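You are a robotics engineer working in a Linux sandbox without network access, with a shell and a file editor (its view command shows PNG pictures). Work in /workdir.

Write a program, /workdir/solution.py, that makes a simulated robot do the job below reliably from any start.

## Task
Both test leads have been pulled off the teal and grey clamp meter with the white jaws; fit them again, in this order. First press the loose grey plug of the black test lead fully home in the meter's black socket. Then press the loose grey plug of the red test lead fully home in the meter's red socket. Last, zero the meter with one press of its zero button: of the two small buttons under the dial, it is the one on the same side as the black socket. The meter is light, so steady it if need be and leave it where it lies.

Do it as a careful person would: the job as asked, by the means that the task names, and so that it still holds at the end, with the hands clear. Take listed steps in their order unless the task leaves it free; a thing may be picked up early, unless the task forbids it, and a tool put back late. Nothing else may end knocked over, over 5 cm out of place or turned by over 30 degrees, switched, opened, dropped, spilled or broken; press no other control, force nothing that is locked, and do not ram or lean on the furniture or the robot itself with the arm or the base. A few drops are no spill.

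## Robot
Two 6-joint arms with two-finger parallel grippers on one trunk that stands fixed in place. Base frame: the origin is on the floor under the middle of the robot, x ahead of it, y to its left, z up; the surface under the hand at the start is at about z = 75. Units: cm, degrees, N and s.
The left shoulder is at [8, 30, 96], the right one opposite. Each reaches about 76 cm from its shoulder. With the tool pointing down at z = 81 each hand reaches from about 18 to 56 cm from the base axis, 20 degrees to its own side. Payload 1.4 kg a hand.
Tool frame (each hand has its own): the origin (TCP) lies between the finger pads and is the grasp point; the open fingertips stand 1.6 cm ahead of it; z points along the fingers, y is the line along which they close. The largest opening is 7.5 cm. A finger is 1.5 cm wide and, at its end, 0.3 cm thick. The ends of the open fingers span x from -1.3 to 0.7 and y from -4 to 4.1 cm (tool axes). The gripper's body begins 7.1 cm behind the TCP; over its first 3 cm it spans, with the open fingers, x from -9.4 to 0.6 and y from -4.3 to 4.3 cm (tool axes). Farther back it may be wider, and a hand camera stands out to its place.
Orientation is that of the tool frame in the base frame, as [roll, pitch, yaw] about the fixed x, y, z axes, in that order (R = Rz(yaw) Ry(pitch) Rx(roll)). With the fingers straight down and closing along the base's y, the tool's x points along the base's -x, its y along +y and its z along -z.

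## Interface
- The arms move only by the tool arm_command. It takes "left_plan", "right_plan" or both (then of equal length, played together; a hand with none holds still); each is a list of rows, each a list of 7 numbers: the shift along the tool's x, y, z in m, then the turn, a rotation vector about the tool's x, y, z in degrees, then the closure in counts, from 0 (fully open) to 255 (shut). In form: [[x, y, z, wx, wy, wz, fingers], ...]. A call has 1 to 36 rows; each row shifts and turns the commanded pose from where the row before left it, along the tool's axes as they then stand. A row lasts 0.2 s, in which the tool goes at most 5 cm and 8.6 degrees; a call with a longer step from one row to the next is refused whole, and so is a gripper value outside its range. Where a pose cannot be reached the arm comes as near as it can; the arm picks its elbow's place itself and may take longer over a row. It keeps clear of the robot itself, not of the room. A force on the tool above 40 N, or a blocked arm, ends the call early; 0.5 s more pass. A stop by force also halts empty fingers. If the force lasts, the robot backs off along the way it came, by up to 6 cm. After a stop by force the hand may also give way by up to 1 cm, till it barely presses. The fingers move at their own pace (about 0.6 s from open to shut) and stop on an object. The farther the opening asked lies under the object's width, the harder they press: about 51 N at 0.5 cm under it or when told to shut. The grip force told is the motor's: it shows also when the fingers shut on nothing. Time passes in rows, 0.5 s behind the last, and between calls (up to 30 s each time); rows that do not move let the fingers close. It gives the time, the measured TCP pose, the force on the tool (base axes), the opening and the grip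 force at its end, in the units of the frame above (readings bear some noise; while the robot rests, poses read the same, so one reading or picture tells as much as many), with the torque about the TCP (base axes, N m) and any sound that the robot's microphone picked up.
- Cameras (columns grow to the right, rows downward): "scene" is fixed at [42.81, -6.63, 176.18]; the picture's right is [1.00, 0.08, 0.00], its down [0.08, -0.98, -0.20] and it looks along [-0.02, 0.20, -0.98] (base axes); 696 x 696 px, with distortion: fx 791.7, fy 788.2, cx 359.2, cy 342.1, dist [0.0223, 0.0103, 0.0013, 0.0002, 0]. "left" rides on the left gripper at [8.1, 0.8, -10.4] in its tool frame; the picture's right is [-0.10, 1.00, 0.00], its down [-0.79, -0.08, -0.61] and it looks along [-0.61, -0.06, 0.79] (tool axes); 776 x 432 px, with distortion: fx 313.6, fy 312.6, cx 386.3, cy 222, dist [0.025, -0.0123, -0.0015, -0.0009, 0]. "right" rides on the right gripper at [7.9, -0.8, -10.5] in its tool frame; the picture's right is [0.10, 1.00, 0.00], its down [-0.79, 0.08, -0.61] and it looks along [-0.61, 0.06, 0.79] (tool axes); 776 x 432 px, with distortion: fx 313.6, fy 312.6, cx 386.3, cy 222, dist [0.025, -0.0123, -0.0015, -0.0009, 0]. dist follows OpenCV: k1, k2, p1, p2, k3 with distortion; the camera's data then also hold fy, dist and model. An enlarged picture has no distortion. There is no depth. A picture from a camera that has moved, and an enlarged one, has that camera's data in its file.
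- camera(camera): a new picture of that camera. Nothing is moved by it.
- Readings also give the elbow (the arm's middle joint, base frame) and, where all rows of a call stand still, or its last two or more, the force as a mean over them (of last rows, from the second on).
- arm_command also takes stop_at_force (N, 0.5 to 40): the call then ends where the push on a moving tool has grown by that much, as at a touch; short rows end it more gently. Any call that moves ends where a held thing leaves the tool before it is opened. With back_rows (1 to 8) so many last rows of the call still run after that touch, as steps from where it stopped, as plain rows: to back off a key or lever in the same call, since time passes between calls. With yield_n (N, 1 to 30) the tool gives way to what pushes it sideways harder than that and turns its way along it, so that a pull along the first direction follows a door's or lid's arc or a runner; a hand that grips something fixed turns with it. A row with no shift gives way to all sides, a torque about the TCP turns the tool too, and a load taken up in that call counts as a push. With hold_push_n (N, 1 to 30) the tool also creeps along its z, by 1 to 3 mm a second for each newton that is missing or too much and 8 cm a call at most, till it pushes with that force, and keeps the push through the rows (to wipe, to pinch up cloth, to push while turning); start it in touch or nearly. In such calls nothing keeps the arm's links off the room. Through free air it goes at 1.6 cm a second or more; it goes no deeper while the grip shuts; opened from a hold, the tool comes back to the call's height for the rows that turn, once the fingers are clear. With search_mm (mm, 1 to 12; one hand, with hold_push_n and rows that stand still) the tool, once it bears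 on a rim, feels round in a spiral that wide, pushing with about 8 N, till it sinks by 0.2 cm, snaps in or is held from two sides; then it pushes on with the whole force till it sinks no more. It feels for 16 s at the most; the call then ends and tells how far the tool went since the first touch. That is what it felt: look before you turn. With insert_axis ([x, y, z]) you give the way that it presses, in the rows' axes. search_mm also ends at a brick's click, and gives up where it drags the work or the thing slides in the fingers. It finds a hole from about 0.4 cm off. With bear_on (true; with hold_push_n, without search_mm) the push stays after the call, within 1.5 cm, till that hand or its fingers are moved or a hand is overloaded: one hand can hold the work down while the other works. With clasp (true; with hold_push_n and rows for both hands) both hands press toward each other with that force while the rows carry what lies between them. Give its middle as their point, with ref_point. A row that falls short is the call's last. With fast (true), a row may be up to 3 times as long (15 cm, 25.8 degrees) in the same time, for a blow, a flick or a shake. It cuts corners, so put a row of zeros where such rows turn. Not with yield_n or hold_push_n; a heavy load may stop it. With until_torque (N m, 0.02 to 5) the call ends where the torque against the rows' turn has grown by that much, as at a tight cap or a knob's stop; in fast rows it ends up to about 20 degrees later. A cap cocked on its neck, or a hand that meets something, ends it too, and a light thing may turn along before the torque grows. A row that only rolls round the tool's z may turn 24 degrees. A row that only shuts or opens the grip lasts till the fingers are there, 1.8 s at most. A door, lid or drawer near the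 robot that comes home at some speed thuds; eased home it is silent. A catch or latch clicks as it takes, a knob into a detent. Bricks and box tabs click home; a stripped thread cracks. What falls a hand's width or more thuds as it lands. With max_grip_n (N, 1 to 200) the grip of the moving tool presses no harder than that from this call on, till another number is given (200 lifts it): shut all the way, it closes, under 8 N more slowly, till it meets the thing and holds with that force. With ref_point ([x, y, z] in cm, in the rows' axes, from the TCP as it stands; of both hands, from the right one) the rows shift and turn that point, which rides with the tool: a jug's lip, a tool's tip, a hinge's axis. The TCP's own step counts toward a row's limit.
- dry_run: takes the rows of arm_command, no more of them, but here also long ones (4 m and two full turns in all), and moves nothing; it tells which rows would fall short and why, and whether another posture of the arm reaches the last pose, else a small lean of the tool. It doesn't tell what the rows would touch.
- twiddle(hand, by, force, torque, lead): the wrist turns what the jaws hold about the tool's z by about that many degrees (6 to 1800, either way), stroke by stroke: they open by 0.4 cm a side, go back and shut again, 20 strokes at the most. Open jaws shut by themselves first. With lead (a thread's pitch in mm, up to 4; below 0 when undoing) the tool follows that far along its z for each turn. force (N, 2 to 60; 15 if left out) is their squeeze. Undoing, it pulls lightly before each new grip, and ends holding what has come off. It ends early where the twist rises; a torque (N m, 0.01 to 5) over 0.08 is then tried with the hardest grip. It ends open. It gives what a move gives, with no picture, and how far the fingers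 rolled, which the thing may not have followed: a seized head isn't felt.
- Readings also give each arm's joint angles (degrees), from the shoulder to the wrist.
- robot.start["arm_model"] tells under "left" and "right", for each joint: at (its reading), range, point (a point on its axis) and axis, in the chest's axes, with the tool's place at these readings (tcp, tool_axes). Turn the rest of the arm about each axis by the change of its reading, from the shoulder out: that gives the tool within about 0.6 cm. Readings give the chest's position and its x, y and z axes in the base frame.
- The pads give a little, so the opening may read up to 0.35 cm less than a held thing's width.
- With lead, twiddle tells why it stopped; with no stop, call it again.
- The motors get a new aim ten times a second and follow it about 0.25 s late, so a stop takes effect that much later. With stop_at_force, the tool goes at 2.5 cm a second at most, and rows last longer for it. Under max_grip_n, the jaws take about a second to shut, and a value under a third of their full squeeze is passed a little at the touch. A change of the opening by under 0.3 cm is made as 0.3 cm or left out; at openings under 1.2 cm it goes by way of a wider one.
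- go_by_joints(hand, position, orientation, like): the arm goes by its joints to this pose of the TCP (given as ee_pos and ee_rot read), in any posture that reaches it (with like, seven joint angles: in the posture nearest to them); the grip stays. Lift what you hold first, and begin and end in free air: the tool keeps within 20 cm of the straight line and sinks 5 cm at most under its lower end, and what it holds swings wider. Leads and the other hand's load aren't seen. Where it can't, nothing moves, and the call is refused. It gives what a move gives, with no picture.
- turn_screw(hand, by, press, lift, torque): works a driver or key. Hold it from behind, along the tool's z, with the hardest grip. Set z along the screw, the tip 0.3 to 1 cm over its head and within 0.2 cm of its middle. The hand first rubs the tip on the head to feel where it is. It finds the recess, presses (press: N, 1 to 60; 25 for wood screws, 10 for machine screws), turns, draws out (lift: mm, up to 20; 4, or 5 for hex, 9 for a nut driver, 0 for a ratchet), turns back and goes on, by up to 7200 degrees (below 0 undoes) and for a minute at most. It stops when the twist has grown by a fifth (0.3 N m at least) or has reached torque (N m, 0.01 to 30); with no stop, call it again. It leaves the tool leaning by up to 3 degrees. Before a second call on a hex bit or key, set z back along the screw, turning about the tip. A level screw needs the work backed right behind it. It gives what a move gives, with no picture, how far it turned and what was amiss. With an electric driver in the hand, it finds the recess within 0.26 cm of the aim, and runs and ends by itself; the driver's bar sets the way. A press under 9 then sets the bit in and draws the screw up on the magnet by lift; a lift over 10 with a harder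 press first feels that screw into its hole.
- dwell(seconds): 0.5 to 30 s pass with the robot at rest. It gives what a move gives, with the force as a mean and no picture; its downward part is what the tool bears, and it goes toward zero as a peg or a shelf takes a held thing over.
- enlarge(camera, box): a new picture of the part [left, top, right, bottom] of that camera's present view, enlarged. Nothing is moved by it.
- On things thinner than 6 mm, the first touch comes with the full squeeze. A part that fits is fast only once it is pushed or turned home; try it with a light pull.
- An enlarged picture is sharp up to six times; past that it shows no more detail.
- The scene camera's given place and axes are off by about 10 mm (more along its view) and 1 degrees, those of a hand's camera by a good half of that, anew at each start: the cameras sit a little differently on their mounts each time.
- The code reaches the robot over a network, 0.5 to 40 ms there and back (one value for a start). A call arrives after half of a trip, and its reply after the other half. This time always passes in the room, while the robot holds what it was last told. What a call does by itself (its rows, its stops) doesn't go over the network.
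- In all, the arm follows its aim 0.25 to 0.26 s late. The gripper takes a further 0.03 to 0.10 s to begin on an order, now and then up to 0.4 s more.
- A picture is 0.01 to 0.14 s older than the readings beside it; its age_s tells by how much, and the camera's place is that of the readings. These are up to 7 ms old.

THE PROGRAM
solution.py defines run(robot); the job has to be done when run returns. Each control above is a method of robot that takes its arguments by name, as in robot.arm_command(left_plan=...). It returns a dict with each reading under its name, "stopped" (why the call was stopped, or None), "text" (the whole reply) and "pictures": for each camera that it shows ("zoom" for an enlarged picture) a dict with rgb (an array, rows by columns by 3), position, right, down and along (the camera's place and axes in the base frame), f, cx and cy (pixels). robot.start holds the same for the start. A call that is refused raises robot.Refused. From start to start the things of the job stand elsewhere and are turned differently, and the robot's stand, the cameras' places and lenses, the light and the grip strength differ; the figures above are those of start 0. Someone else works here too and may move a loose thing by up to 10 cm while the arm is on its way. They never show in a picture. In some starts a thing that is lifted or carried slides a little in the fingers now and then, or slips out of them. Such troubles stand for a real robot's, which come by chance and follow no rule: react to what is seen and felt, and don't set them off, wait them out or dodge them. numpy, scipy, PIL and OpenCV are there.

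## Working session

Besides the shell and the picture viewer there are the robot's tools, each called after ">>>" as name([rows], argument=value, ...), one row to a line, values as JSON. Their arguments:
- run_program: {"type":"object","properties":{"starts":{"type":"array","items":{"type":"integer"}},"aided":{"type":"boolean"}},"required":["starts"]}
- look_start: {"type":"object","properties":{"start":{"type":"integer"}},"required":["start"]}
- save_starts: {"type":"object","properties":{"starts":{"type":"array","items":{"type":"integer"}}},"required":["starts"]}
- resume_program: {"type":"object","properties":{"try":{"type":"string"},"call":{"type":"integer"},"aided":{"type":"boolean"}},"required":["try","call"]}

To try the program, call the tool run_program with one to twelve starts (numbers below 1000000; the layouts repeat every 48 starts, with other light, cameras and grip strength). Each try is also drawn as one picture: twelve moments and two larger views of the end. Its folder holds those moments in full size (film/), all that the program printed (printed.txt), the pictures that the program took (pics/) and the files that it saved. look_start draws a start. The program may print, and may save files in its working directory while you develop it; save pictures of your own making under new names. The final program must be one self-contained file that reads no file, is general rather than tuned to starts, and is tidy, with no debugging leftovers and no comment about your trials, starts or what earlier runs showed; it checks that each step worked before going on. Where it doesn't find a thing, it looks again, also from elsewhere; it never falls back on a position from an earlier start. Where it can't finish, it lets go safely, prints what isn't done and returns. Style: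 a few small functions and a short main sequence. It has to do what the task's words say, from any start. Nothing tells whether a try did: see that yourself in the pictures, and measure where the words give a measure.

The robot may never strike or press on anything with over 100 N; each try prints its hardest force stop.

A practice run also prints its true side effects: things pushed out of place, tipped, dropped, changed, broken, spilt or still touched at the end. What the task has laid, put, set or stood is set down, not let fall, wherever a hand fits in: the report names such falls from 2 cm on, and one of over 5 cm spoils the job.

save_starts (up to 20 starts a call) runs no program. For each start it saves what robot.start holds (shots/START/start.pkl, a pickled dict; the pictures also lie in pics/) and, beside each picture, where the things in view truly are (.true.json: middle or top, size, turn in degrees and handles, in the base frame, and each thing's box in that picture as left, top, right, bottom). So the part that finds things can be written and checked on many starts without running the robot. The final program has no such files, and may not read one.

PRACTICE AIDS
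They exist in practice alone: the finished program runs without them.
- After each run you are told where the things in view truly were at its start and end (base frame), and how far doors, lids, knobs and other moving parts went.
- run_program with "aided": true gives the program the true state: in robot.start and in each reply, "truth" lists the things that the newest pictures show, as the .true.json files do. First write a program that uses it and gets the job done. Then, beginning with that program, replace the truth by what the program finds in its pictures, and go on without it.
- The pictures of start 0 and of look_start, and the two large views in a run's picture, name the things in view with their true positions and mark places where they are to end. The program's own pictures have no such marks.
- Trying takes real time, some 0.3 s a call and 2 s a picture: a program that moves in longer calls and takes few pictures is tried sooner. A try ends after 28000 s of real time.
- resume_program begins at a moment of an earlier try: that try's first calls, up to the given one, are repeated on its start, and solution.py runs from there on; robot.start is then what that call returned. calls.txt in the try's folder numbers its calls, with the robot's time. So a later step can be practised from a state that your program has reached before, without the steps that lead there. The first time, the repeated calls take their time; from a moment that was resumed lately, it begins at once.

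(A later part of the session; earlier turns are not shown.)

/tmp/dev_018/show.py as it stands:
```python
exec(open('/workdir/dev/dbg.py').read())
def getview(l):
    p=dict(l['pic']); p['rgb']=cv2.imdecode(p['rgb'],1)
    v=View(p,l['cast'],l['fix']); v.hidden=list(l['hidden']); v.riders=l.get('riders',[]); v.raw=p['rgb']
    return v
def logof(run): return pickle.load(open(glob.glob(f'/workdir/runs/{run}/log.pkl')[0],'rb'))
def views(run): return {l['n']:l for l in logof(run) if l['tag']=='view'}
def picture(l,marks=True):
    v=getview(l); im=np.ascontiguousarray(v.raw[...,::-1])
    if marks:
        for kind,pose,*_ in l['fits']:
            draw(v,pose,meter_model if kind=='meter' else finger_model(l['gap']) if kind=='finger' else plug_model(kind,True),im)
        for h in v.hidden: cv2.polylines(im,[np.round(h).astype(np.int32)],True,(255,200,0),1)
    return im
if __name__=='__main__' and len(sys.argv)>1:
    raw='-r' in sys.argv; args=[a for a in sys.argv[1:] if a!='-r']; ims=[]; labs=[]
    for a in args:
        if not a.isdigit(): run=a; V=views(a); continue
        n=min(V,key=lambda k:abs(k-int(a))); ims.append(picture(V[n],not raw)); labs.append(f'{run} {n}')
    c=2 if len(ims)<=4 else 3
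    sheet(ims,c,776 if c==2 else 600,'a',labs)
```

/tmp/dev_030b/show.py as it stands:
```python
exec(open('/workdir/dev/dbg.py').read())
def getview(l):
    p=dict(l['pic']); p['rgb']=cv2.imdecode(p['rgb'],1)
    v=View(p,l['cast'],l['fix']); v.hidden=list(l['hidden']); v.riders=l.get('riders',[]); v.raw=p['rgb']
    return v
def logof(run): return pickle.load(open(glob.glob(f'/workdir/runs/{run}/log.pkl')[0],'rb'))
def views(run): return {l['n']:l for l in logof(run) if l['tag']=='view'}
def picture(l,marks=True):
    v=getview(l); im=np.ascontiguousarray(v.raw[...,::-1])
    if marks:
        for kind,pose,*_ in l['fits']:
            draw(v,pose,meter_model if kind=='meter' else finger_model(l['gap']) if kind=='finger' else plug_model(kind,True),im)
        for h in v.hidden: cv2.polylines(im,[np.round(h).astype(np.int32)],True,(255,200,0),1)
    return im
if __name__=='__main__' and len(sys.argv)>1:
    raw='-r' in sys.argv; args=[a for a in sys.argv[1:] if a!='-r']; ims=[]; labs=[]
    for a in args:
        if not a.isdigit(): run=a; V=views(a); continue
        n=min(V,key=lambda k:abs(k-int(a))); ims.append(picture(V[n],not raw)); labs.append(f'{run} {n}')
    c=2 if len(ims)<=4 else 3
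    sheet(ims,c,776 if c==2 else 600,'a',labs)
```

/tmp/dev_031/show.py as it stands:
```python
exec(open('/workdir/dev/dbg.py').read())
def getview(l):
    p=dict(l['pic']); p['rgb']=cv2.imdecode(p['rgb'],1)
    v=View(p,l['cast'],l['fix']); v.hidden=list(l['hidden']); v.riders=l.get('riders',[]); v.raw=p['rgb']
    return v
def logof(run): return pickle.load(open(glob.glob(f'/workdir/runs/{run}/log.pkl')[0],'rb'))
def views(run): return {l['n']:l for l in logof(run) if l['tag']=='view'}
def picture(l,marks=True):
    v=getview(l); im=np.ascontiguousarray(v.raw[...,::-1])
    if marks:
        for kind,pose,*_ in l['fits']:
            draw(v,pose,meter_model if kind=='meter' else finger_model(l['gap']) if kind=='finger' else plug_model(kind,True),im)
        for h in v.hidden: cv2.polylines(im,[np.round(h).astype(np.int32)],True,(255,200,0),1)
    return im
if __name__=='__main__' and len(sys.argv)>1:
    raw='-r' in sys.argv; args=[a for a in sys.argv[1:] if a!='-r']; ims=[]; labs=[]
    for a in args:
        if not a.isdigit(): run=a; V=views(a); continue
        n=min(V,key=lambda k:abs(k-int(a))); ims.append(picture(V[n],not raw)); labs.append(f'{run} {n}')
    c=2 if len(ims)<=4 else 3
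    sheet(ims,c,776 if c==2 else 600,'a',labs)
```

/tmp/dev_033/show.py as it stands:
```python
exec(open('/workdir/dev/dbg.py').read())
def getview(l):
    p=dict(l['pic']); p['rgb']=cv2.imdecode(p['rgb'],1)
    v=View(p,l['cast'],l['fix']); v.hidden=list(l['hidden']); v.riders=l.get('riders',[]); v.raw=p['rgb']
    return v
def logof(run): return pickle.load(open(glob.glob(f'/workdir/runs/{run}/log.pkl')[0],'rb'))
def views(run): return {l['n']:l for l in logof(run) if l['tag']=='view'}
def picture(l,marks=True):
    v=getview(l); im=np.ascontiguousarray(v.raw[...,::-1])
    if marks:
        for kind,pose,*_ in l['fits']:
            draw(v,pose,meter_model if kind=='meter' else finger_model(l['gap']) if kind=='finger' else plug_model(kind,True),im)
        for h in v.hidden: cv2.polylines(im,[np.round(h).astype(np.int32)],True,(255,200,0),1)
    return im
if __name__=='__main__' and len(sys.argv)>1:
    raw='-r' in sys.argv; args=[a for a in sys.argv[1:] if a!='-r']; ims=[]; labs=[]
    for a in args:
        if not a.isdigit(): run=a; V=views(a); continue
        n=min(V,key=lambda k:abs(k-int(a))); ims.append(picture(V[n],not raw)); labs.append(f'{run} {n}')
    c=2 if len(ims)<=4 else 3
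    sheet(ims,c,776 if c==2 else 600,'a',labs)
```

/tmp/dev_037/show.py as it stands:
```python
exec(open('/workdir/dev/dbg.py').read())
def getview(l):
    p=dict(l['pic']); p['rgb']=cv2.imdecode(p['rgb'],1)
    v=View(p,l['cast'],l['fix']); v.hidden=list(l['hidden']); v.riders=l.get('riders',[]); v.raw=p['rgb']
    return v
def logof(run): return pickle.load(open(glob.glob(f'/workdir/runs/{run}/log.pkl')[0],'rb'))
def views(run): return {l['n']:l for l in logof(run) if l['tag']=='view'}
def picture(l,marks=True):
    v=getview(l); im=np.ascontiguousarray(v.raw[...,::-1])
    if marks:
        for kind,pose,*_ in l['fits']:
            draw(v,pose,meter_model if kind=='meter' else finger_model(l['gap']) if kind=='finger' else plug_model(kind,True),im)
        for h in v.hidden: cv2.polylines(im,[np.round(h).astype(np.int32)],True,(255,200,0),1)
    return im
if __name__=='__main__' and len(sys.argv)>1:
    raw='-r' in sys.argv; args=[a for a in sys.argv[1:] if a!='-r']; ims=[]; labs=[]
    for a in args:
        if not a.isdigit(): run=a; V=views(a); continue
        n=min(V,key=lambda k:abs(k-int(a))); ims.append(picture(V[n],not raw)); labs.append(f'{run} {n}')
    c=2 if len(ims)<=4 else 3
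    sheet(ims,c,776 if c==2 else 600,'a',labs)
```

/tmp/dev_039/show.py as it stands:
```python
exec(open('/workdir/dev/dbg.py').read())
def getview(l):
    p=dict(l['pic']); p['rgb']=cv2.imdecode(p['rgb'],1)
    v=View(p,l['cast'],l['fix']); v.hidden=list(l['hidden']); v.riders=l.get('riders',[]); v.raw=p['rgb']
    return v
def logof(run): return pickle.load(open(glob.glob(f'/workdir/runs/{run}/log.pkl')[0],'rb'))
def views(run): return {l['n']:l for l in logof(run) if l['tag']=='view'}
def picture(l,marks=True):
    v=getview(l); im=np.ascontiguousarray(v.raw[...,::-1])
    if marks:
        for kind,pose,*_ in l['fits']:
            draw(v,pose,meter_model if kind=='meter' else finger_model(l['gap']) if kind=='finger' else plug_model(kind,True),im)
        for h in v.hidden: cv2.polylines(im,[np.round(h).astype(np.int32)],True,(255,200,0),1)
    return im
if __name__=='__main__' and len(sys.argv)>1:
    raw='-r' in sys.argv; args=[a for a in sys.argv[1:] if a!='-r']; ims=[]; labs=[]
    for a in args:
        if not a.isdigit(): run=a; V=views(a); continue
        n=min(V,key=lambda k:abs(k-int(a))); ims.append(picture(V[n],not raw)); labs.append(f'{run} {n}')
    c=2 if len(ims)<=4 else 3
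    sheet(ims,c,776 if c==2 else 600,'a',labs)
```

```bash
cd /workdir; cat dev/p5_plan.py
```

```text
# ---------------------------------------------------------------- room for the hands

HOPELESS = 100.0


def bench_top(height=TABLE):
    return [(np.eye(4), (-100, -200, 0), (200, 200, height), 0)]


def inland(bench, places):
    """How far ahead places have to be shifted to lie well behind the bench's front edge."""
    front = (bench.spots[:, 0] + 0.3 * abs(bench.spots[:, 1] - places[..., None, 1])).min(-1)
    return np.clip(front + 4 - places[..., 0], 0, 8)


def meter_solids(meter):
    """The case, the jaws, the trigger and the dial."""
    return [(meter, (-1.8, -2.5, -2.6), (13.8, 2.5, -0.5), 0.5), (meter, (14, -1.9, -1.8), (21.4, 1.9, -1.3), 0.5),
            (meter, (8.5, 0, -3), (15, 5, -0.5), 0), (meter, (5, -1.5, 0), (8, 1.5, 0.6), 0)]


def plug_solids(colour, plug, seated=True):
    """The barrel and the tail; the room under the tail of a seated plug cannot be reached from above."""
    height, tail_height, _, length = PLUG_SIZES[colour]
    return [(plug, (0, 0, 0.3), (0, 0, height - 0.4), 0.55), (plug, (0, 0, 0 if seated else tail_height), (length + 2, 0, tail_height), 0.45)]


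def underside(colour, plug):
    return apply(plug, PLUGS[colour]["barrel"])[..., 2].min(-1)


def fingers(T, gap):
    """Points on the fingers of a tool at T, as balls."""
    ends = [np.linspace(part[:4], part[4:], 5).reshape(-1, 2, 2, 3) for part in finger_parts(gap).values()]
    return balls(apply(T, np.vstack([np.linspace(end[:, 0], end[:, 1], 6).reshape(-1, 3) for end in ends])))


def hand(T, gap):
    """Balls that fill the rest of the hand: the fingers' carriages, the body, the motor and the camera."""
    parts = np.vstack([grid((-3.4, -0.8), (-gap / 2 - 0.8, gap / 2 + 0.8), (-4.8,), (1.5,)).T, grid((-7.2, -4.4, -1.6), (-2.3, 2.3), (-9.3,), (2.8,)).T,
                       [(-4.4, 0, -13.5, 4), (3.5, 0, -12, 1.5), (8.4, 0, -11.2, 2.2)]])
    return balls(apply(T, parts[:, :3]), parts[:, 3])


def limb(side, T, gap):
    """Balls that fill the hand and the arm."""
    elbow, bend, wrist = np.moveaxis(skeleton(side, joints_of(side, T)), -2, 0)
    middles = np.stack([wrist, *np.linspace(bend, elbow, 5), *np.linspace(elbow, SHOULDER[side], 4)[1:3]], -2)
    return np.concatenate([hand(T, gap), balls(middles, (6, 6, 4.5, 4.5, 5.5, 6.5, 6, 5))], -2)


def shortfall(have, want):
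    """A cost that grows from 0, at what is wanted, to hopeless where nothing is left."""
    return HOPELESS * (have <= 0) + 10 * ramp(have, want, 0) ** 2


def awkwardness(side, poses, gap, solids, room):
    """How near tool poses, and the way down to them, bring the arm to its limits and the hand to solids."""
    cost = shortfall(np.minimum(leeway(side, poses), leeway(side, shifted(poses, HOVER * Z)) + 3), 14)
    ok = cost < HOPELESS
    if ok.any():
        cost[ok] += shortfall(clearance(fingers(poses[ok], gap), solids), room) + shortfall(clearance(hand(poses[ok], gap), solids), 1.2)
    return cost


def discomfort(poses):
    """A hand that leans far sees the bench poorly."""
    return ((np.degrees(np.arcsin(np.clip(-poses[..., 2, 0], -1, 1))) - 12) / 18) ** 2


def cheapest(costs, *stacks):
    best = np.unravel_index(costs.argmin(), costs.shape)
    return costs[best], *(np.broadcast_to(stack, (*costs.shape, 4, 4))[best] for stack in stacks)


def first_clear(costs, rooms, clear, *stacks):
    """The cheapest choice for two arms that passes the test; those like one that fails, or with no more room, cost more."""
    costs = costs + np.zeros_like(rooms)
    for _ in range(30):
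        cost, *choice = cheapest(costs, *stacks)
        if cost >= HOPELESS or clear is None or clear(*choice):
            return cost, *choice
        failed = costs.argmin()
        costs += 3 * (rooms < rooms.flat[failed] + 0.7) + 3 * (norm((stacks[-1] - choice[-1])[..., :3, 3], axis=-1) < 0.01)
    return HOPELESS, *choice


# ---------------------------------------------------------------- leads

class Lead(NamedTuple):
    """In the meter's frame: where a lead stays put and where it heads for, its length up to there if the meter may hold it, the turn that
    straightens it, and whether the other lead lies across it near its plug."""
    anchor: np.ndarray
    course: np.ndarray
    free: float
    ease: float
    crossed: bool


def read_lead(view, colour, plug, meter):
    """A lead counts as pinned if it heads into the meter's case or goes out of sight at its edge, and does not show on its face.
    One that just touches the case, or passes under the raised jaws, may still catch there."""
    points, shows = trace_lead(view, colour, plug)
    near = np.vstack([apply(plug, (0.7, 0, PLUG_SIZES[colour][1])), points[:9]])
    crossed = (colours(view.sample(view.project(np.linspace(near[:-1], near[1:], 24))))[RIVAL[colour]] > 0.6).any()
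    points, plug = apply(inv(meter), points) * [1, 1, 0] - 1.55 * Z, inv(meter) @ plug
    onward = points + (points - points[np.maximum(np.arange(len(points)) - 3, 0)])
    gaps, gaps_onward = (clearance(balls(course[:, None]), meter_solids(np.eye(4))) for course in (points, onward))
    lengths, first = LEAD_STEP * np.arange(len(points)), np.append(gaps[:-1] < 0.5, True).argmax()
    spare, there = lengths - norm(points - SOCKETS[colour], axis=1), slice(first, first + 10)
    lost = gaps_onward[first] < -0.6 or ((shows < 0.25) & (gaps < 0.3))[there].any() or gaps[-1] < 1.3 and first + 4 > len(points)
    caught = (lost or gaps[first] < 0.5) and ((shows > 0.5) & (gaps < -0.9))[there].sum() < 4 and spare[first] < 22
    pinned = caught and lost
    last = first if pinned else np.append(spare[:-1] > 12, True).argmax()
    chords = np.unwrap([bearing(plug[:3, 0]), *bearing(points[:last + 1] - plug[:3, 3]), bearing(points[last] - SOCKETS[colour])], period=360)
    course = points[last] + 8 * pinned * unit(plug[:3, 3] - points[last]) * [1, 1, 0]
    lead = Lead(points[first if caught else last], course, lengths[first] if caught else np.inf, chords[-1] - chords[0], crossed and not pinned)
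    return lead if pinned and lead.anchor[0] < JAWS[0, 0] else drawn(colour, lead)


def first_lift(plug, lead):
    """Up, no farther than a short, pinned lead allows; toward the lead, or away from it to get out from under the other one."""
    return min(3.2, 0.5 + 0.3 * lead.free) * Z + (-3.2 if lead.crossed else 1.2) * plug[:3, 0] * [1, 1, 0]


def lacking(colour, lead):
    """By how much a pinned lead is too short for its plug to be brought to the socket."""
    return round(norm((lead.anchor - SOCKETS[colour])[:2]) + 12 - lead.free, 6)


def drawn(colour, lead):
    """The lead once it is long enough."""
    return lead._replace(free=lead.free + lacking(colour, lead)) if lacking(colour, lead) > 0 else lead


def tautness(lead, span):
    return np.maximum(span - lead.free - 2, 0)


def lead_costs(colour, lead, seats):
    """For plugs seated in these ways, how near tail and lead will pass to what has to stay clear."""
    _, tail_height, _, length = PLUG_SIZES[colour]
    tails, share = apply(seats, block(np.linspace(1, length, 5), (0,), (tail_height,))), np.linspace(0, 1, 30)[:, None]
    ends = tails[:, -1:]
    curves = (1 - share) ** 2 * ends + 2 * share * (1 - share) * (ends + 8 * seats[:, None, :3, 0]) + share ** 2 * lead.course
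    trails = np.concatenate([tails, curves], 1)
    keep_clear = [(curves, SOCKETS[colour]), (trails, ZERO)] + [(trails, SOCKETS["red"])] * (colour == "black")
    over_dial = HOPELESS * (colour == "red") * ramp(norm((apply(seats, DIAL) - DIAL)[:, :2], axis=1), 5, 3) ** 2
    return 10 * ramp(seats[:, 0, 0], 0.1, 0.9) + over_dial + sum(1.5 * shortfall(norm((points - place)[..., :2], axis=-1).min(1) + 0.1, 3.2) for points, place in keep_clear)


# ---------------------------------------------------------------- choosing grasps

class Grasp(NamedTuple):
    """The tool's pose in the plug's frame as the fingers begin to shut and once they have, and what follows on the grasp."""
    cost: float
    side: str
    opening: float
    tool: np.ndarray
    shut: np.ndarray
    way: np.ndarray
    sequel: str


SEATS = {colour: frame(place + SEATED * Z, spin(np.arange(0, 360, 6), Z)) for colour, place in SOCKETS.items()}


def barrel_grasps(colour):
    """The tool in the plug's frame, with its pads on both sides of the barrel."""
    flip, tilt = grid((0, 180), range(0, 46, 5))
    poses, lowest = tool((0, 0, 0), flip, tilt), {"black": 0.9, "red": 0.38}[colour] + 0.44 * np.sin(np.radians(tilt))
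    return shifted(poses, lowest[:, None] * Z - apply(poses, (0.25, 0, 1.45)))


def rod_grasps(plug, rod):
    """The tool in the plug's frame, from about above, with its pads on both sides of a round part that lies along the rod's x,
    and how far the fingertips reach past that part's middle."""
    up = (plug @ rod)[2, :3]
    roll, flip, tilt, depth = grid(range(-30, 31, 10), (0, 180), range(-10, 41, 10), (0.25, 0.6))
    poses = tool((0, 0, 0), flip, tilt)
    poses = shifted(poses, (0.4 * abs(np.sin(np.radians(tilt))) - depth)[:, None] * Z - apply(poses, np.outer(0.2 + 0.1 * np.sign(tilt), X)[:, None] + 1.45 * Z)[:, 0])
    return rod @ frame(R=spin(roll - np.degrees(np.arctan2(up[1], up[2])), X)) @ poses, depth


def seat_reach(bench, side, poses):
    meter = bench.meters[side]
    cost = awkwardness(side, meter @ poses, 1.7, bench_top(meter[2, 3] - 3.1) + meter_solids(meter), 0.3)
    return cost + 15 * ramp(leeway(side, meter @ poses), 12, 0) ** 2 + 2 * discomfort(meter @ poses)


def blindness(colour, helds):
    """The hand's camera sees little past a tail that points at it, least past a low one."""
    return 36 / PLUG_SIZES[colour][1] * ramp(-helds[:, 2, :1], 0.5, 0.707) ** 2


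def crowding(colour, poses, seats, others):
    """How near the fingers at these poses, and the tails of plugs in these seats, come to other solids."""
    tails, room = balls(apply(seats, np.outer(range(1, 7), X) + PLUG_SIZES[colour][1] * Z), 0.5), clearance(fingers(poses, 1.4), others)
    return 1.5 * shortfall(room - 0.15, 0.85) + 30 * ramp(room, 0.5, 0.15) ** 2 + shortfall(clearance(tails, others), 1)


def press_costs(bench, side):
    """The costs and the tool poses, in the meter's frame, of pressing the zero button on a bare meter; best is upright and along its long side."""
    meter, aside = bench.meters[side], (0, 0.45, -0.3)[bench.failures("press") % 3]
    heading, tilt, roll = grid(range(0, 360, 12), range(10, 61, 7), (-24, -12, 0, 12, 24))
    presses = tool(ZERO + aside * Y, heading, tilt, roll) @ frame(-TIP)
    costs = awkwardness(side, meter @ presses, 0, bench_top(meter[2, 3] - 3.1) + meter_solids(meter)[1:], 1.3)
    return costs + (tilt / 16) ** 2 + (roll / 8) ** 2 + 1.5 * presses[:, 1, 1] ** 2, presses


def jostle(presses, colour, seat):
    """How near a hand that presses the button comes to a seated plug."""
    solids = plug_solids(colour, seat)
    return shortfall(clearance(fingers(presses, 0), solids), 1.3) + shortfall(clearance(hand(presses, 0), solids), 1.2)


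def hindrance(bench, colour, lead):
    """For each way to turn a plug in its socket, how much harder that makes what is left to do."""
    costs, presses = map(np.concatenate, zip(*(press_costs(bench, side) for side in SHOULDER)))
    best = np.argsort(costs)[:300]
    costs, presses = costs[best] + sum(jostle(presses[best], *seated) for seated in bench.seated.items()), presses[best]
    total = np.array([(costs + jostle(presses, colour, seat)).min().clip(0, 40) for seat in SEATS[colour]])
    if colour == "black":
        seats, by_flip = SEATS["red"], []
        for tools in np.split(barrel_grasps("red"), 2):
            poses = seats @ tools[:-1, None]
            costs = np.min([seat_reach(bench, side, poses) for side in SHOULDER], 0) + lead_costs("red", lead, seats) + blindness("red", inv(tools[:-1]))
            best = np.unravel_index(np.argsort(costs, None)[:200], costs.shape)
            costs = costs[best].clip(max=60) + np.array([crowding("red", poses[best], seats[best[1]], plug_solids("black", black)) for black in SEATS["black"]])
            by_flip.append(np.sort(costs)[:, :6].clip(max=90).mean(1))
        total += np.clip(by_flip, 0, 30).mean(0) + np.maximum(np.min(by_flip, 0) - 15, 0)
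    return total - total.min()


def bend_costs(bench, colour, lead, helds, straight=None):
    """How far the lead has to bend for each way to turn a plug over its socket; the hand's heading for a straight lead tells which way round."""
    seats = SEATS[colour]
    bend = (bearing(lead.course - SOCKETS[colour]) - bearing(seats[:, :3, 0]) + 180) % 360 - 180
    if straight is not None:
        bend = bend + 360 * np.round((straight[:, None] - heading_of(bench.meter @ seats @ inv(helds)[:, None]) - bend) / 360)
    return np.minimum(5 * (bend / 150) ** 2, 18)


def seat_costs(bench, side, colour, helds, lead, straight=None):
    """The costs of all ways to turn plugs held like this over their socket."""
    seats = SEATS[colour]
    poses = seats @ inv(helds)[:, None]
    cost = seat_reach(bench, side, poses) + lead_costs(colour, lead, seats) + bench.doubt(colour + " seat", seats)
    for other, seat in bench.seated.items():
        cost += crowding(colour, poses, seats, plug_solids(other, seat))
    return cost + blindness(colour, helds) + bend_costs(bench, colour, lead, helds, straight) + bench.hindrance


def detour_cost(bench, colour, lead):
    """The cost of laying a plug down to seat it from the best of all grasps; it grows each time that this has not been enough."""
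    best = min(seat_costs(bench, side, colour, inv(barrel_grasps(colour)), lead).min() for side in SHOULDER)
    return min(best + 48 + 10 * bench.failures(colour + " rest"), 88)


def stand_off(take):
    """Where the hand that is to take over a plug waits, with the plug in sight."""
    return frame(4.5 * Z) @ take @ frame(-4.5 * Z)


def turned_with(straight, giver, plug, take):
    """The heading at which the hand that takes over a plug would have a straight lead, from that for the hand that gives it."""
    return straight + heading_of(level(plug) @ take) - heading_of(giver)


def choose_meeting(bench, giver, colour, held, lead, straight, clear=None):
    """Where to hold up a plug by its tail for the other hand: the cost, the plug's pose, and that hand's grasp."""
    taker, takes, holder = OTHER[giver], barrel_grasps(colour), inv(held)
    sights = balls(np.linspace(apply(takes, LENS) + 2.3 * Z, Z, 30, axis=1))
    take_costs = (shortfall(apart(hand(takes, 2.2), hand(holder, 0.7)), 1.5)
                  + 5 * ramp(apart(sights, np.vstack([fingers(holder, 0.7), hand(holder, 0.7)])), 1.0, 0.2)
                  + shortfall(np.minimum(*(apart(fingers(takes, gap), fingers(holder, 1.2)) for gap in (1, 2.2))) - 0.35, 0.8))
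    later = take_costs[:, None] + seat_costs(bench, taker, colour, inv(takes), lead)
    x, y, yaw, roll, pitch = grid((30, 37, 44), (-12, 0, 12), range(0, 360, 15), range(-75, 76, 15), (-30, -15, 0, 15))
    plugs = frame(np.column_stack([x, y, np.full_like(x, TABLE + 14)]), spin(yaw, Z) @ spin(pitch, Y) @ spin(roll, X))
    span = apply(bench.meter, lead.anchor) - plugs[:, :3, 3]
    base = shortfall(leeway(giver, plugs @ holder), 25) + norm(span, axis=1) / 12 + (angle(span, plugs[:, :3, 0]) / 120) ** 2
    base += 1.5 * tautness(drawn(colour, lead), norm(span, axis=1) - 3) + inland(bench, plugs[:, :3, 3]) / 4 + bench.doubt("meeting", plugs)
    options = []
    for k in np.argsort(later.min(1))[:6]:
        bends = partial(bend_costs, bench, colour, lead, inv(takes[k, None]))
        cost = base + (later[k] + bends(turned_with(straight, plugs @ holder, plugs, takes[k])) - bends()).min(1)
        cost += sum(shortfall(leeway(taker, plugs @ pose), 25) for pose in (takes[k], stand_off(takes[k]))) / 2
        best = np.argsort(cost)[:150]
        limbs = limb(giver, plugs[best] @ holder, 0.7), limb(taker, plugs[best] @ takes[k], 2.2)
        ways_in = limb(taker, shifted(plugs[best] @ stand_off(takes[k]), (5 * np.sign(SHOULDER[taker][1]) * Y + Z) * np.arange(3)[:, None, None]), 2.2)
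        room = np.min([apart(limbs[0][:, -8:], limbs[1]), apart(limbs[0], limbs[1][:, -8:]), apart(limbs[0], ways_in).min(0) - 3], 0)
        cost = cost[best] + shortfall(room, 7) + sum(shortfall(clearance(part, bench_top()) - 3, 5) for part in limbs)
        options.append((cost, room, plugs[best], takes[k, None]))
    costs, rooms, plugs, takes = map(np.array, zip(*options))
    return first_clear(costs, rooms, clear, plugs, takes)


def direct_grasps(bench, side, colour, plug, lead, solids):
    """Grasps by the barrel, from which the plug can be seated; the closing pads may set a leaning plug straighter."""
    shuts, pivot = barrel_grasps(colour), 0.4 * PLUG_SIZES[colour][0] * Z
    later = seat_costs(bench, side, colour, inv(shuts), lead, heading_of(plug @ shuts) + lead.ease).min(1)
    for roll in (0, 10, 20, 28):
        righting, opening = frame(pivot, spin(-np.sign(plug[2, 1]) * roll, X)) @ frame(-pivot), 2.6 + roll / 40
        poses = plug @ righting @ shuts
        costs = awkwardness(side, poses, opening, solids + bench_top(underside(colour, plug)), 0.35) + discomfort(poses) / 2 + roll / 4
        for cost, after, shut in zip(costs, later, shuts):
            yield Grasp(cost + min(after, bench.detour), side, opening, righting @ shut, shut, -righting[:3, 2], "seat" if after < bench.detour else "lay down")


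def indirect_grasps(bench, side, colour, plug, lead, solids):
    """Grasps by the tail, for handing the plug over, and across the barrel, for laying it down elsewhere."""
    (height, tail_height, neck, _), detour = PLUG_SIZES[colour], bench.detour + 5
    for rod, opening in (frame((neck + 0.9, 0, tail_height)), 1.9), (frame(0.5 * height * Z, spin(-90, Y)), 2.4):
        tools, depths = rod_grasps(plug, rod)
        costs = awkwardness(side, plug @ tools, opening, solids + bench_top(underside(colour, plug) - 0.2), 0.4) + discomfort(plug @ tools) / 2
        costs += shortfall(clearance(fingers(tools, opening), plug_solids(colour, np.eye(4), seated=False)), 0.35) + 5 * (depths < 0.5)
        for k in np.argsort(costs)[:8]:
            straight = heading_of(plug @ tools[k]) + lead.ease
            after = 12 + choose_meeting(bench, side, colour, inv(tools[k]), lead, straight)[0] if rod[0, 3] and costs[k] < HOPELESS else np.inf
            way = inv(plug)[:3, :3] @ (tools[k][:3, 1] @ plug[2, :3] * (plug @ tools[k])[:3, 1] - Z)
            yield Grasp(costs[k] + min(after, detour), side, opening, tools[k], tools[k], unit(way), "hand over" if after < detour else "lay down")


def grasps(bench, colour, plugs, lead):
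    """The ways to take a plug, best first; plugs tells where it lies for each arm that may take it."""
    found = []
    for kind in (direct_grasps, indirect_grasps):
        if all(grasp.cost > 18 for grasp in found):
            found += [grasp._replace(cost=grasp.cost + bench.doubt(colour + side, grasp.tool)) for side, plug in plugs.items()
                      for grasp in kind(bench, side, colour, plug, lead, bench.solids(bench.meters[side])) if grasp.cost < HOPELESS]
    return sorted(found, key=lambda grasp: grasp.cost)


def hold_costs(bench, side, near):
    """The costs and the poses, in the meter's frame, of grips across the meter's case or its jaws, best near this place along it."""
    x, flip, tilt = grid((0, 2, 4, 6, 16.8), (0, 180), range(0, 41, 8))
    holds, meter = tool(np.column_stack([x, 0 * x, -1.9 - 0.3 * (x > 15)]), flip, tilt) @ frame(0.4 * X - TIP), bench.meters[side]
    cost = awkwardness(side, meter @ holds, 7.5, bench_top(meter[2, 3] - 3.1) + bench.solids(meter), 0.6)
    return cost + 15 * ramp(leeway(side, meter @ holds), 12, 0) ** 2 + abs(x - near) / 3 + discomfort(meter @ holds) + bench.doubt("hold", holds), holds


def choose_pull(bench, side, colour, held, plug, lead, clear=None):
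    """For drawing a pinned lead out: the other hand's grip on the meter, this hand's pose meanwhile, and its shift."""
    end, anchor = apply(plug, PLUGS[colour]["lead"][:32].mean(0)), apply(bench.meter, lead.anchor)
    heading, tilt, roll = grid(heading_of(plug @ inv(held)) + np.arange(-60, 61, 20), range(0, 46, 15), range(-45, 46, 15))
    waits = tool((0, 0, 0), heading, tilt, roll)
    waits = shifted(waits, end - apply(waits @ held @ inv(plug), end))
    wait_costs = awkwardness(side, waits, 1, bench_top() + bench.solids(bench.meter), 1.5) + degrees_between(waits, plug @ inv(held)) / 30
    wait_costs += shortfall(underside(colour, waits @ held) - TABLE + 0.5, 1.5)
    veer, rise = grid(range(-75, 76, 25), (20, 35, 55))
    shifts = anchor + spin(bearing(end - anchor) + veer, Z) @ spin(rise, -Y) @ X * (lead.free + lacking(colour, lead) + 5) - end
    ends = shifted(waits[:, None], shifts)
    pull_costs = wait_costs[:, None] + shortfall(leeway(side, ends), 14) + abs(veer) / 25 + rise / 20 + shortfall(30 - abs(ends[..., 1, 3]), 8)
    costs, holds = hold_costs(bench, OTHER[side], lead.anchor[0])
    best, limbs = np.argsort(costs)[:20], (limb(side, waits[:, None], 1), limb(side, ends, 1))
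    helpers = limb(OTHER[side], shifted(bench.meter @ holds[best, None], np.outer((0, HOVER), Z)), 7.5)
    rooms = np.array([np.minimum(apart(limbs[0], np.vstack(helper)), apart(limbs[1], helper[0])) for helper in helpers])
    return first_clear(costs[best, None, None] + pull_costs + shortfall(rooms + 2, 9), rooms, clear, holds[best, None, None], waits[:, None], frame(shifts))


def choose_puller(bench, colour, plug, lead):
    """The side that should take a plug with a pinned lead, so that the other can steady the meter."""
    def cost(side):
        ways = grasps(bench, colour, {side: shifted(plug, bench.arms[side].drift)}, lead)
        return ways[0].cost + choose_pull(bench, side, colour, inv(ways[0].shut), shifted(plug, first_lift(plug, lead)), lead)[0] if ways else np.inf
    return min(SHOULDER, key=cost)


def choose_haul(bench, side):
    """The cost, the grip on the meter and the meter's new pose, for sliding it all or most of the way back to where it lay."""
    (costs, holds), shares = hold_costs(bench, side, 6), np.array([1, 0.8, 0.5])
    goals = between(level(bench.meter), level(bench.home), shares)[:, None]
    return cheapest(costs + shortfall(leeway(side, shifted(goals @ holds, bench.arms[side].drift)), 14) + 40 * (1 - shares[:, None]), holds, goals)


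def choose_rest(bench, arm):
    """The tool's pose for standing its plug on a bare spot, as upright as it can, and handy for a new grasp.
    Once let go, the plug keeps about a third of its turn, and its tail trails after a shift to the side."""
    here, plug, lead, takes = arm.pose @ arm.held, level(bench.plug), bench.lead, barrel_grasps(arm.colour)
    spots, turns = np.repeat(bench.spots, 7, 0), np.tile(np.arange(-90, 91, 30), len(bench.spots))
    kept = 0.3 * (bearing((inv(plug) @ here)[:3, 0]) + turns) - np.clip(2.2 * apply(inv(plug), spots)[:, 1], -50, 50)
    retakes = frame(spots, spin(kept, Z) @ plug[:3, :3])[:, None] @ takes
    later = np.min([np.maximum(20 - leeway(side, shifted(retakes, other.drift)), 0) + seat_costs(bench, side, arm.colour, inv(takes), lead).min(1)
                    for side, other in bench.arms.items()], (0, 2))
    taut = tautness(lead, norm(spots - apply(bench.meter, lead.anchor), axis=1))
    spot_costs = (later + inland(bench, spots)) / 2 + norm(spots - plug[:3, 3], axis=1) / 3 + 5 * taut
    spot_costs += shortfall(leeway(arm.side, frame(spots + arm.drift, spin(turns, Z) @ arm.pose[:3, :3])) + 20, 20) / 5
    best, (tilt, roll) = np.argsort(spot_costs)[:250], grid(range(-15, 46, 10), range(-45, 46, 15))
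    poses = tool(spots[best, None] + arm.drift, heading_of(arm.pose) + turns[best, None], tilt, roll)
    lowest = np.minimum(apply(poses @ arm.held, THE_PLUG[arm.colour].corners)[..., 2].min(-1), apply(poses, TIP)[..., 2] - 0.5)
    poses = shifted(poses, (TABLE + 1.5 - lowest)[..., None] * Z)
    plugs = poses @ arm.held
    cost = (spot_costs[best, None] + angle(plugs[..., :3, 2], Z) / 6 + degrees_between(plugs, here) / 40 + bench.doubt(arm.colour + " rest", poses)).ravel()
    poses = poses.reshape(-1, 4, 4)
    best = np.argsort(cost + shortfall(leeway(arm.side, poses), 14))[:400]
    return cheapest(cost[best] + awkwardness(arm.side, poses[best], 2, bench_top() + bench.solids(bench.meters[arm.side]), 1.5), poses[best])[1]


def choose_press(bench, side):
    """Cost and tool pose, in the meter's frame, of the best way to put the shut fingertips on the zero button."""
    costs, presses = press_costs(bench, side)
    for colour, seat in bench.seated.items():
        costs = costs + jostle(presses, colour, seat)
    return cheapest(costs + bench.doubt("press", presses), presses)
```

```bash
cd /workdir; grep -E '^ *(8[3-9]|9[0-9]) ' runs/041_start303/log.txt | cut -c1-260 | head -80; grep -n -i -E "clamp meter" runs/041_start303/printed.txt | head
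```

```text
 83 148.2   move r 3 [44.6   3.72 77.25] h-29 t45 r-1 lag [-0.1  -0.14 -0.68] F [-1.  -2.   1.4] gap 0.99 lee18
 83 148.2 TAKEN 0.99
 84 149.3   move r 3 [45.01  2.65 78.85] h-29 t45 r-3 lag [0.53 0.34 1.1 ] F [-0.7  0.5 -3.2] gap 1.09 lee16
 85 149.3  fit right red [45.75  1.98 77.01] z[0.04 0.03 1.  ] h-32 0.72 33 moved [-0.04 -0.11  0.08] 3
 86 150.7   move r 4 [46.56  1.95 83.27] h-29 t45 r-3 lag [0.45 0.21 1.16] F [ 0.7 -0.6 -2.5] gap 0.96 lee13
 87 150.7  fit right red [47.26  1.27 81.43] z[0.01 0.05 1.  ] h-28 0.57 33 moved [-0.04 -0.   -0.  ] 4
 87 150.7  fit right red [47.58  1.12 81.33] z[0.1  0.01 1.  ] h-31 0.59 20 moved [-0.03  0.04 -0.11] 6
 88 155.6   move r 19 [57.71 -9.71 83.73] h60 t35 r0 lag [ 1.97 -0.26  1.55] F [-3.2  0.  -1.6] gap 0.96 lee16
 89 155.6  fit right meter [65.47 -5.82 78.55] z[0.06 0.11 0.99] h-8 0.62 225 moved [3.83 0.47 0.06] 8
 90 155.6  fit right red [58.1  -9.25 81.73] z[0.1  0.14 0.98] h60 0.62 23 moved [-0.01  0.01 -0.02] 2
 90 155.6  fit right red [58.19 -9.06 81.63] z[0.14 0.16 0.98] h58 0.67 27 moved [-0.12 -0.15 -0.02] 3
 90 155.6 CARRY yaw 54 sl4 h60 t35 r0
 90 155.6  settle [ 7.06  2.24 -1.03] 14.2
 91 163.1   move r 13 [64.99 -7.7  83.87] h50 t45 r-4 lag [ 1.56 -0.16  0.89] F [-3.7 -0.3  0.2] gap 0.96 lee8
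 92 163.1  fit right red [65.79 -6.97 81.91] z[-0.    0.06  1.  ] h47 0.87 24 moved [-0.12  0.01 -0.03] 0
 93 163.1  fit right meter [64.84 -3.07 78.89] z[-0.01  0.12  0.99] h-37 0.04 10 moved [-0.64  2.75  0.34] 30
 93 163.1  fit right meter [65.47 -5.82 78.55] z[0.06 0.11 0.99] h-8 0.00 0 moved [0. 0. 0.] 0
 94 163.1  fit right meter [67.47  0.09 79.41] z[0.08 0.07 0.99] h-22 0.14 45 moved [2.   5.91 0.86] 15
 94 163.1 PRINT Lifting the plug again: the meter is not where it was.
 95 168.2   move r 5 [63.82 -8.99 87.55] h48 t42 r-6 lag [0.63 1.13 3.21] F [ 1.9  0.  -3.6] gap 0.96 lee10
 95 168.2 INSERT False
 96 168.2  fit right red [64.59 -8.39 85.56] z[0.01 0.11 0.99] h45 0.89 24 moved [-0.06  0.   -0.  ] 0
 97 169.7   move r 4 [ 61.71 -10.07  83.43] h49 t41 r-2 lag [0.95 0.37 1.93] F [-3.5  0.2 -2.7] gap 0.96 lee17
 98 169.7  fit right meter [70.95 -6.18 78.67] z[0.1  0.11 0.99] h-14 0.57 192 moved [ 5.48 -0.36  0.12] 6
 99 169.7  fit right red [62.44 -9.39 81.42] z[0.07 0.09 0.99] h46 0.73 19 moved [0.1  0.03 0.01] 0
 99 169.7 PRINT Starting this step again: the socket is out of reach with this grasp.
 99 169.7 BEGIN lay_down
```

```bash
cd /workdir; ls runs/041_start303/pics | sed -n 1,60p | tr '\n' ' '; python3 dev/show.py 041_start303 -r 74 89 93 94 96 98
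```

```text
000_left.json 000_left.png 000_right.json 000_right.png 000_scene.json 000_scene.png 002_zoom.json 002_zoom.png 006_zoom.json 006_zoom.png 008_zoom.json 008_zoom.png 009_zoom.json 009_zoom.png 011_zoom.json 011_zoom.png 012_zoom.json 012_zoom.png 013_zoom.json 013_zoom.png 014_zoom.json 014_zoom.png 015_zoom.json 015_zoom.png 017_zoom.json 017_zoom.png 018_zoom.json 018_zoom.png 019_zoom.json 019_zoom.png 020_zoom.json 020_zoom.png 021_zoom.json 021_zoom.png 022_zoom.json 022_zoom.png 023_zoom.json 023_zoom.png 025_zoom.json 025_zoom.png 026_zoom.json 026_zoom.png 029_zoom.json 029_zoom.png 030_zoom.json 030_zoom.png 033_zoom.json 033_zoom.png 035_zoom.json 035_zoom.png 037_zoom.json 037_zoom.png 039_zoom.json 039_zoom.png 045_zoom.json 045_zoom.png 047_zoom.json 047_zoom.png 050_zoom.json 050_zoom.png 
```

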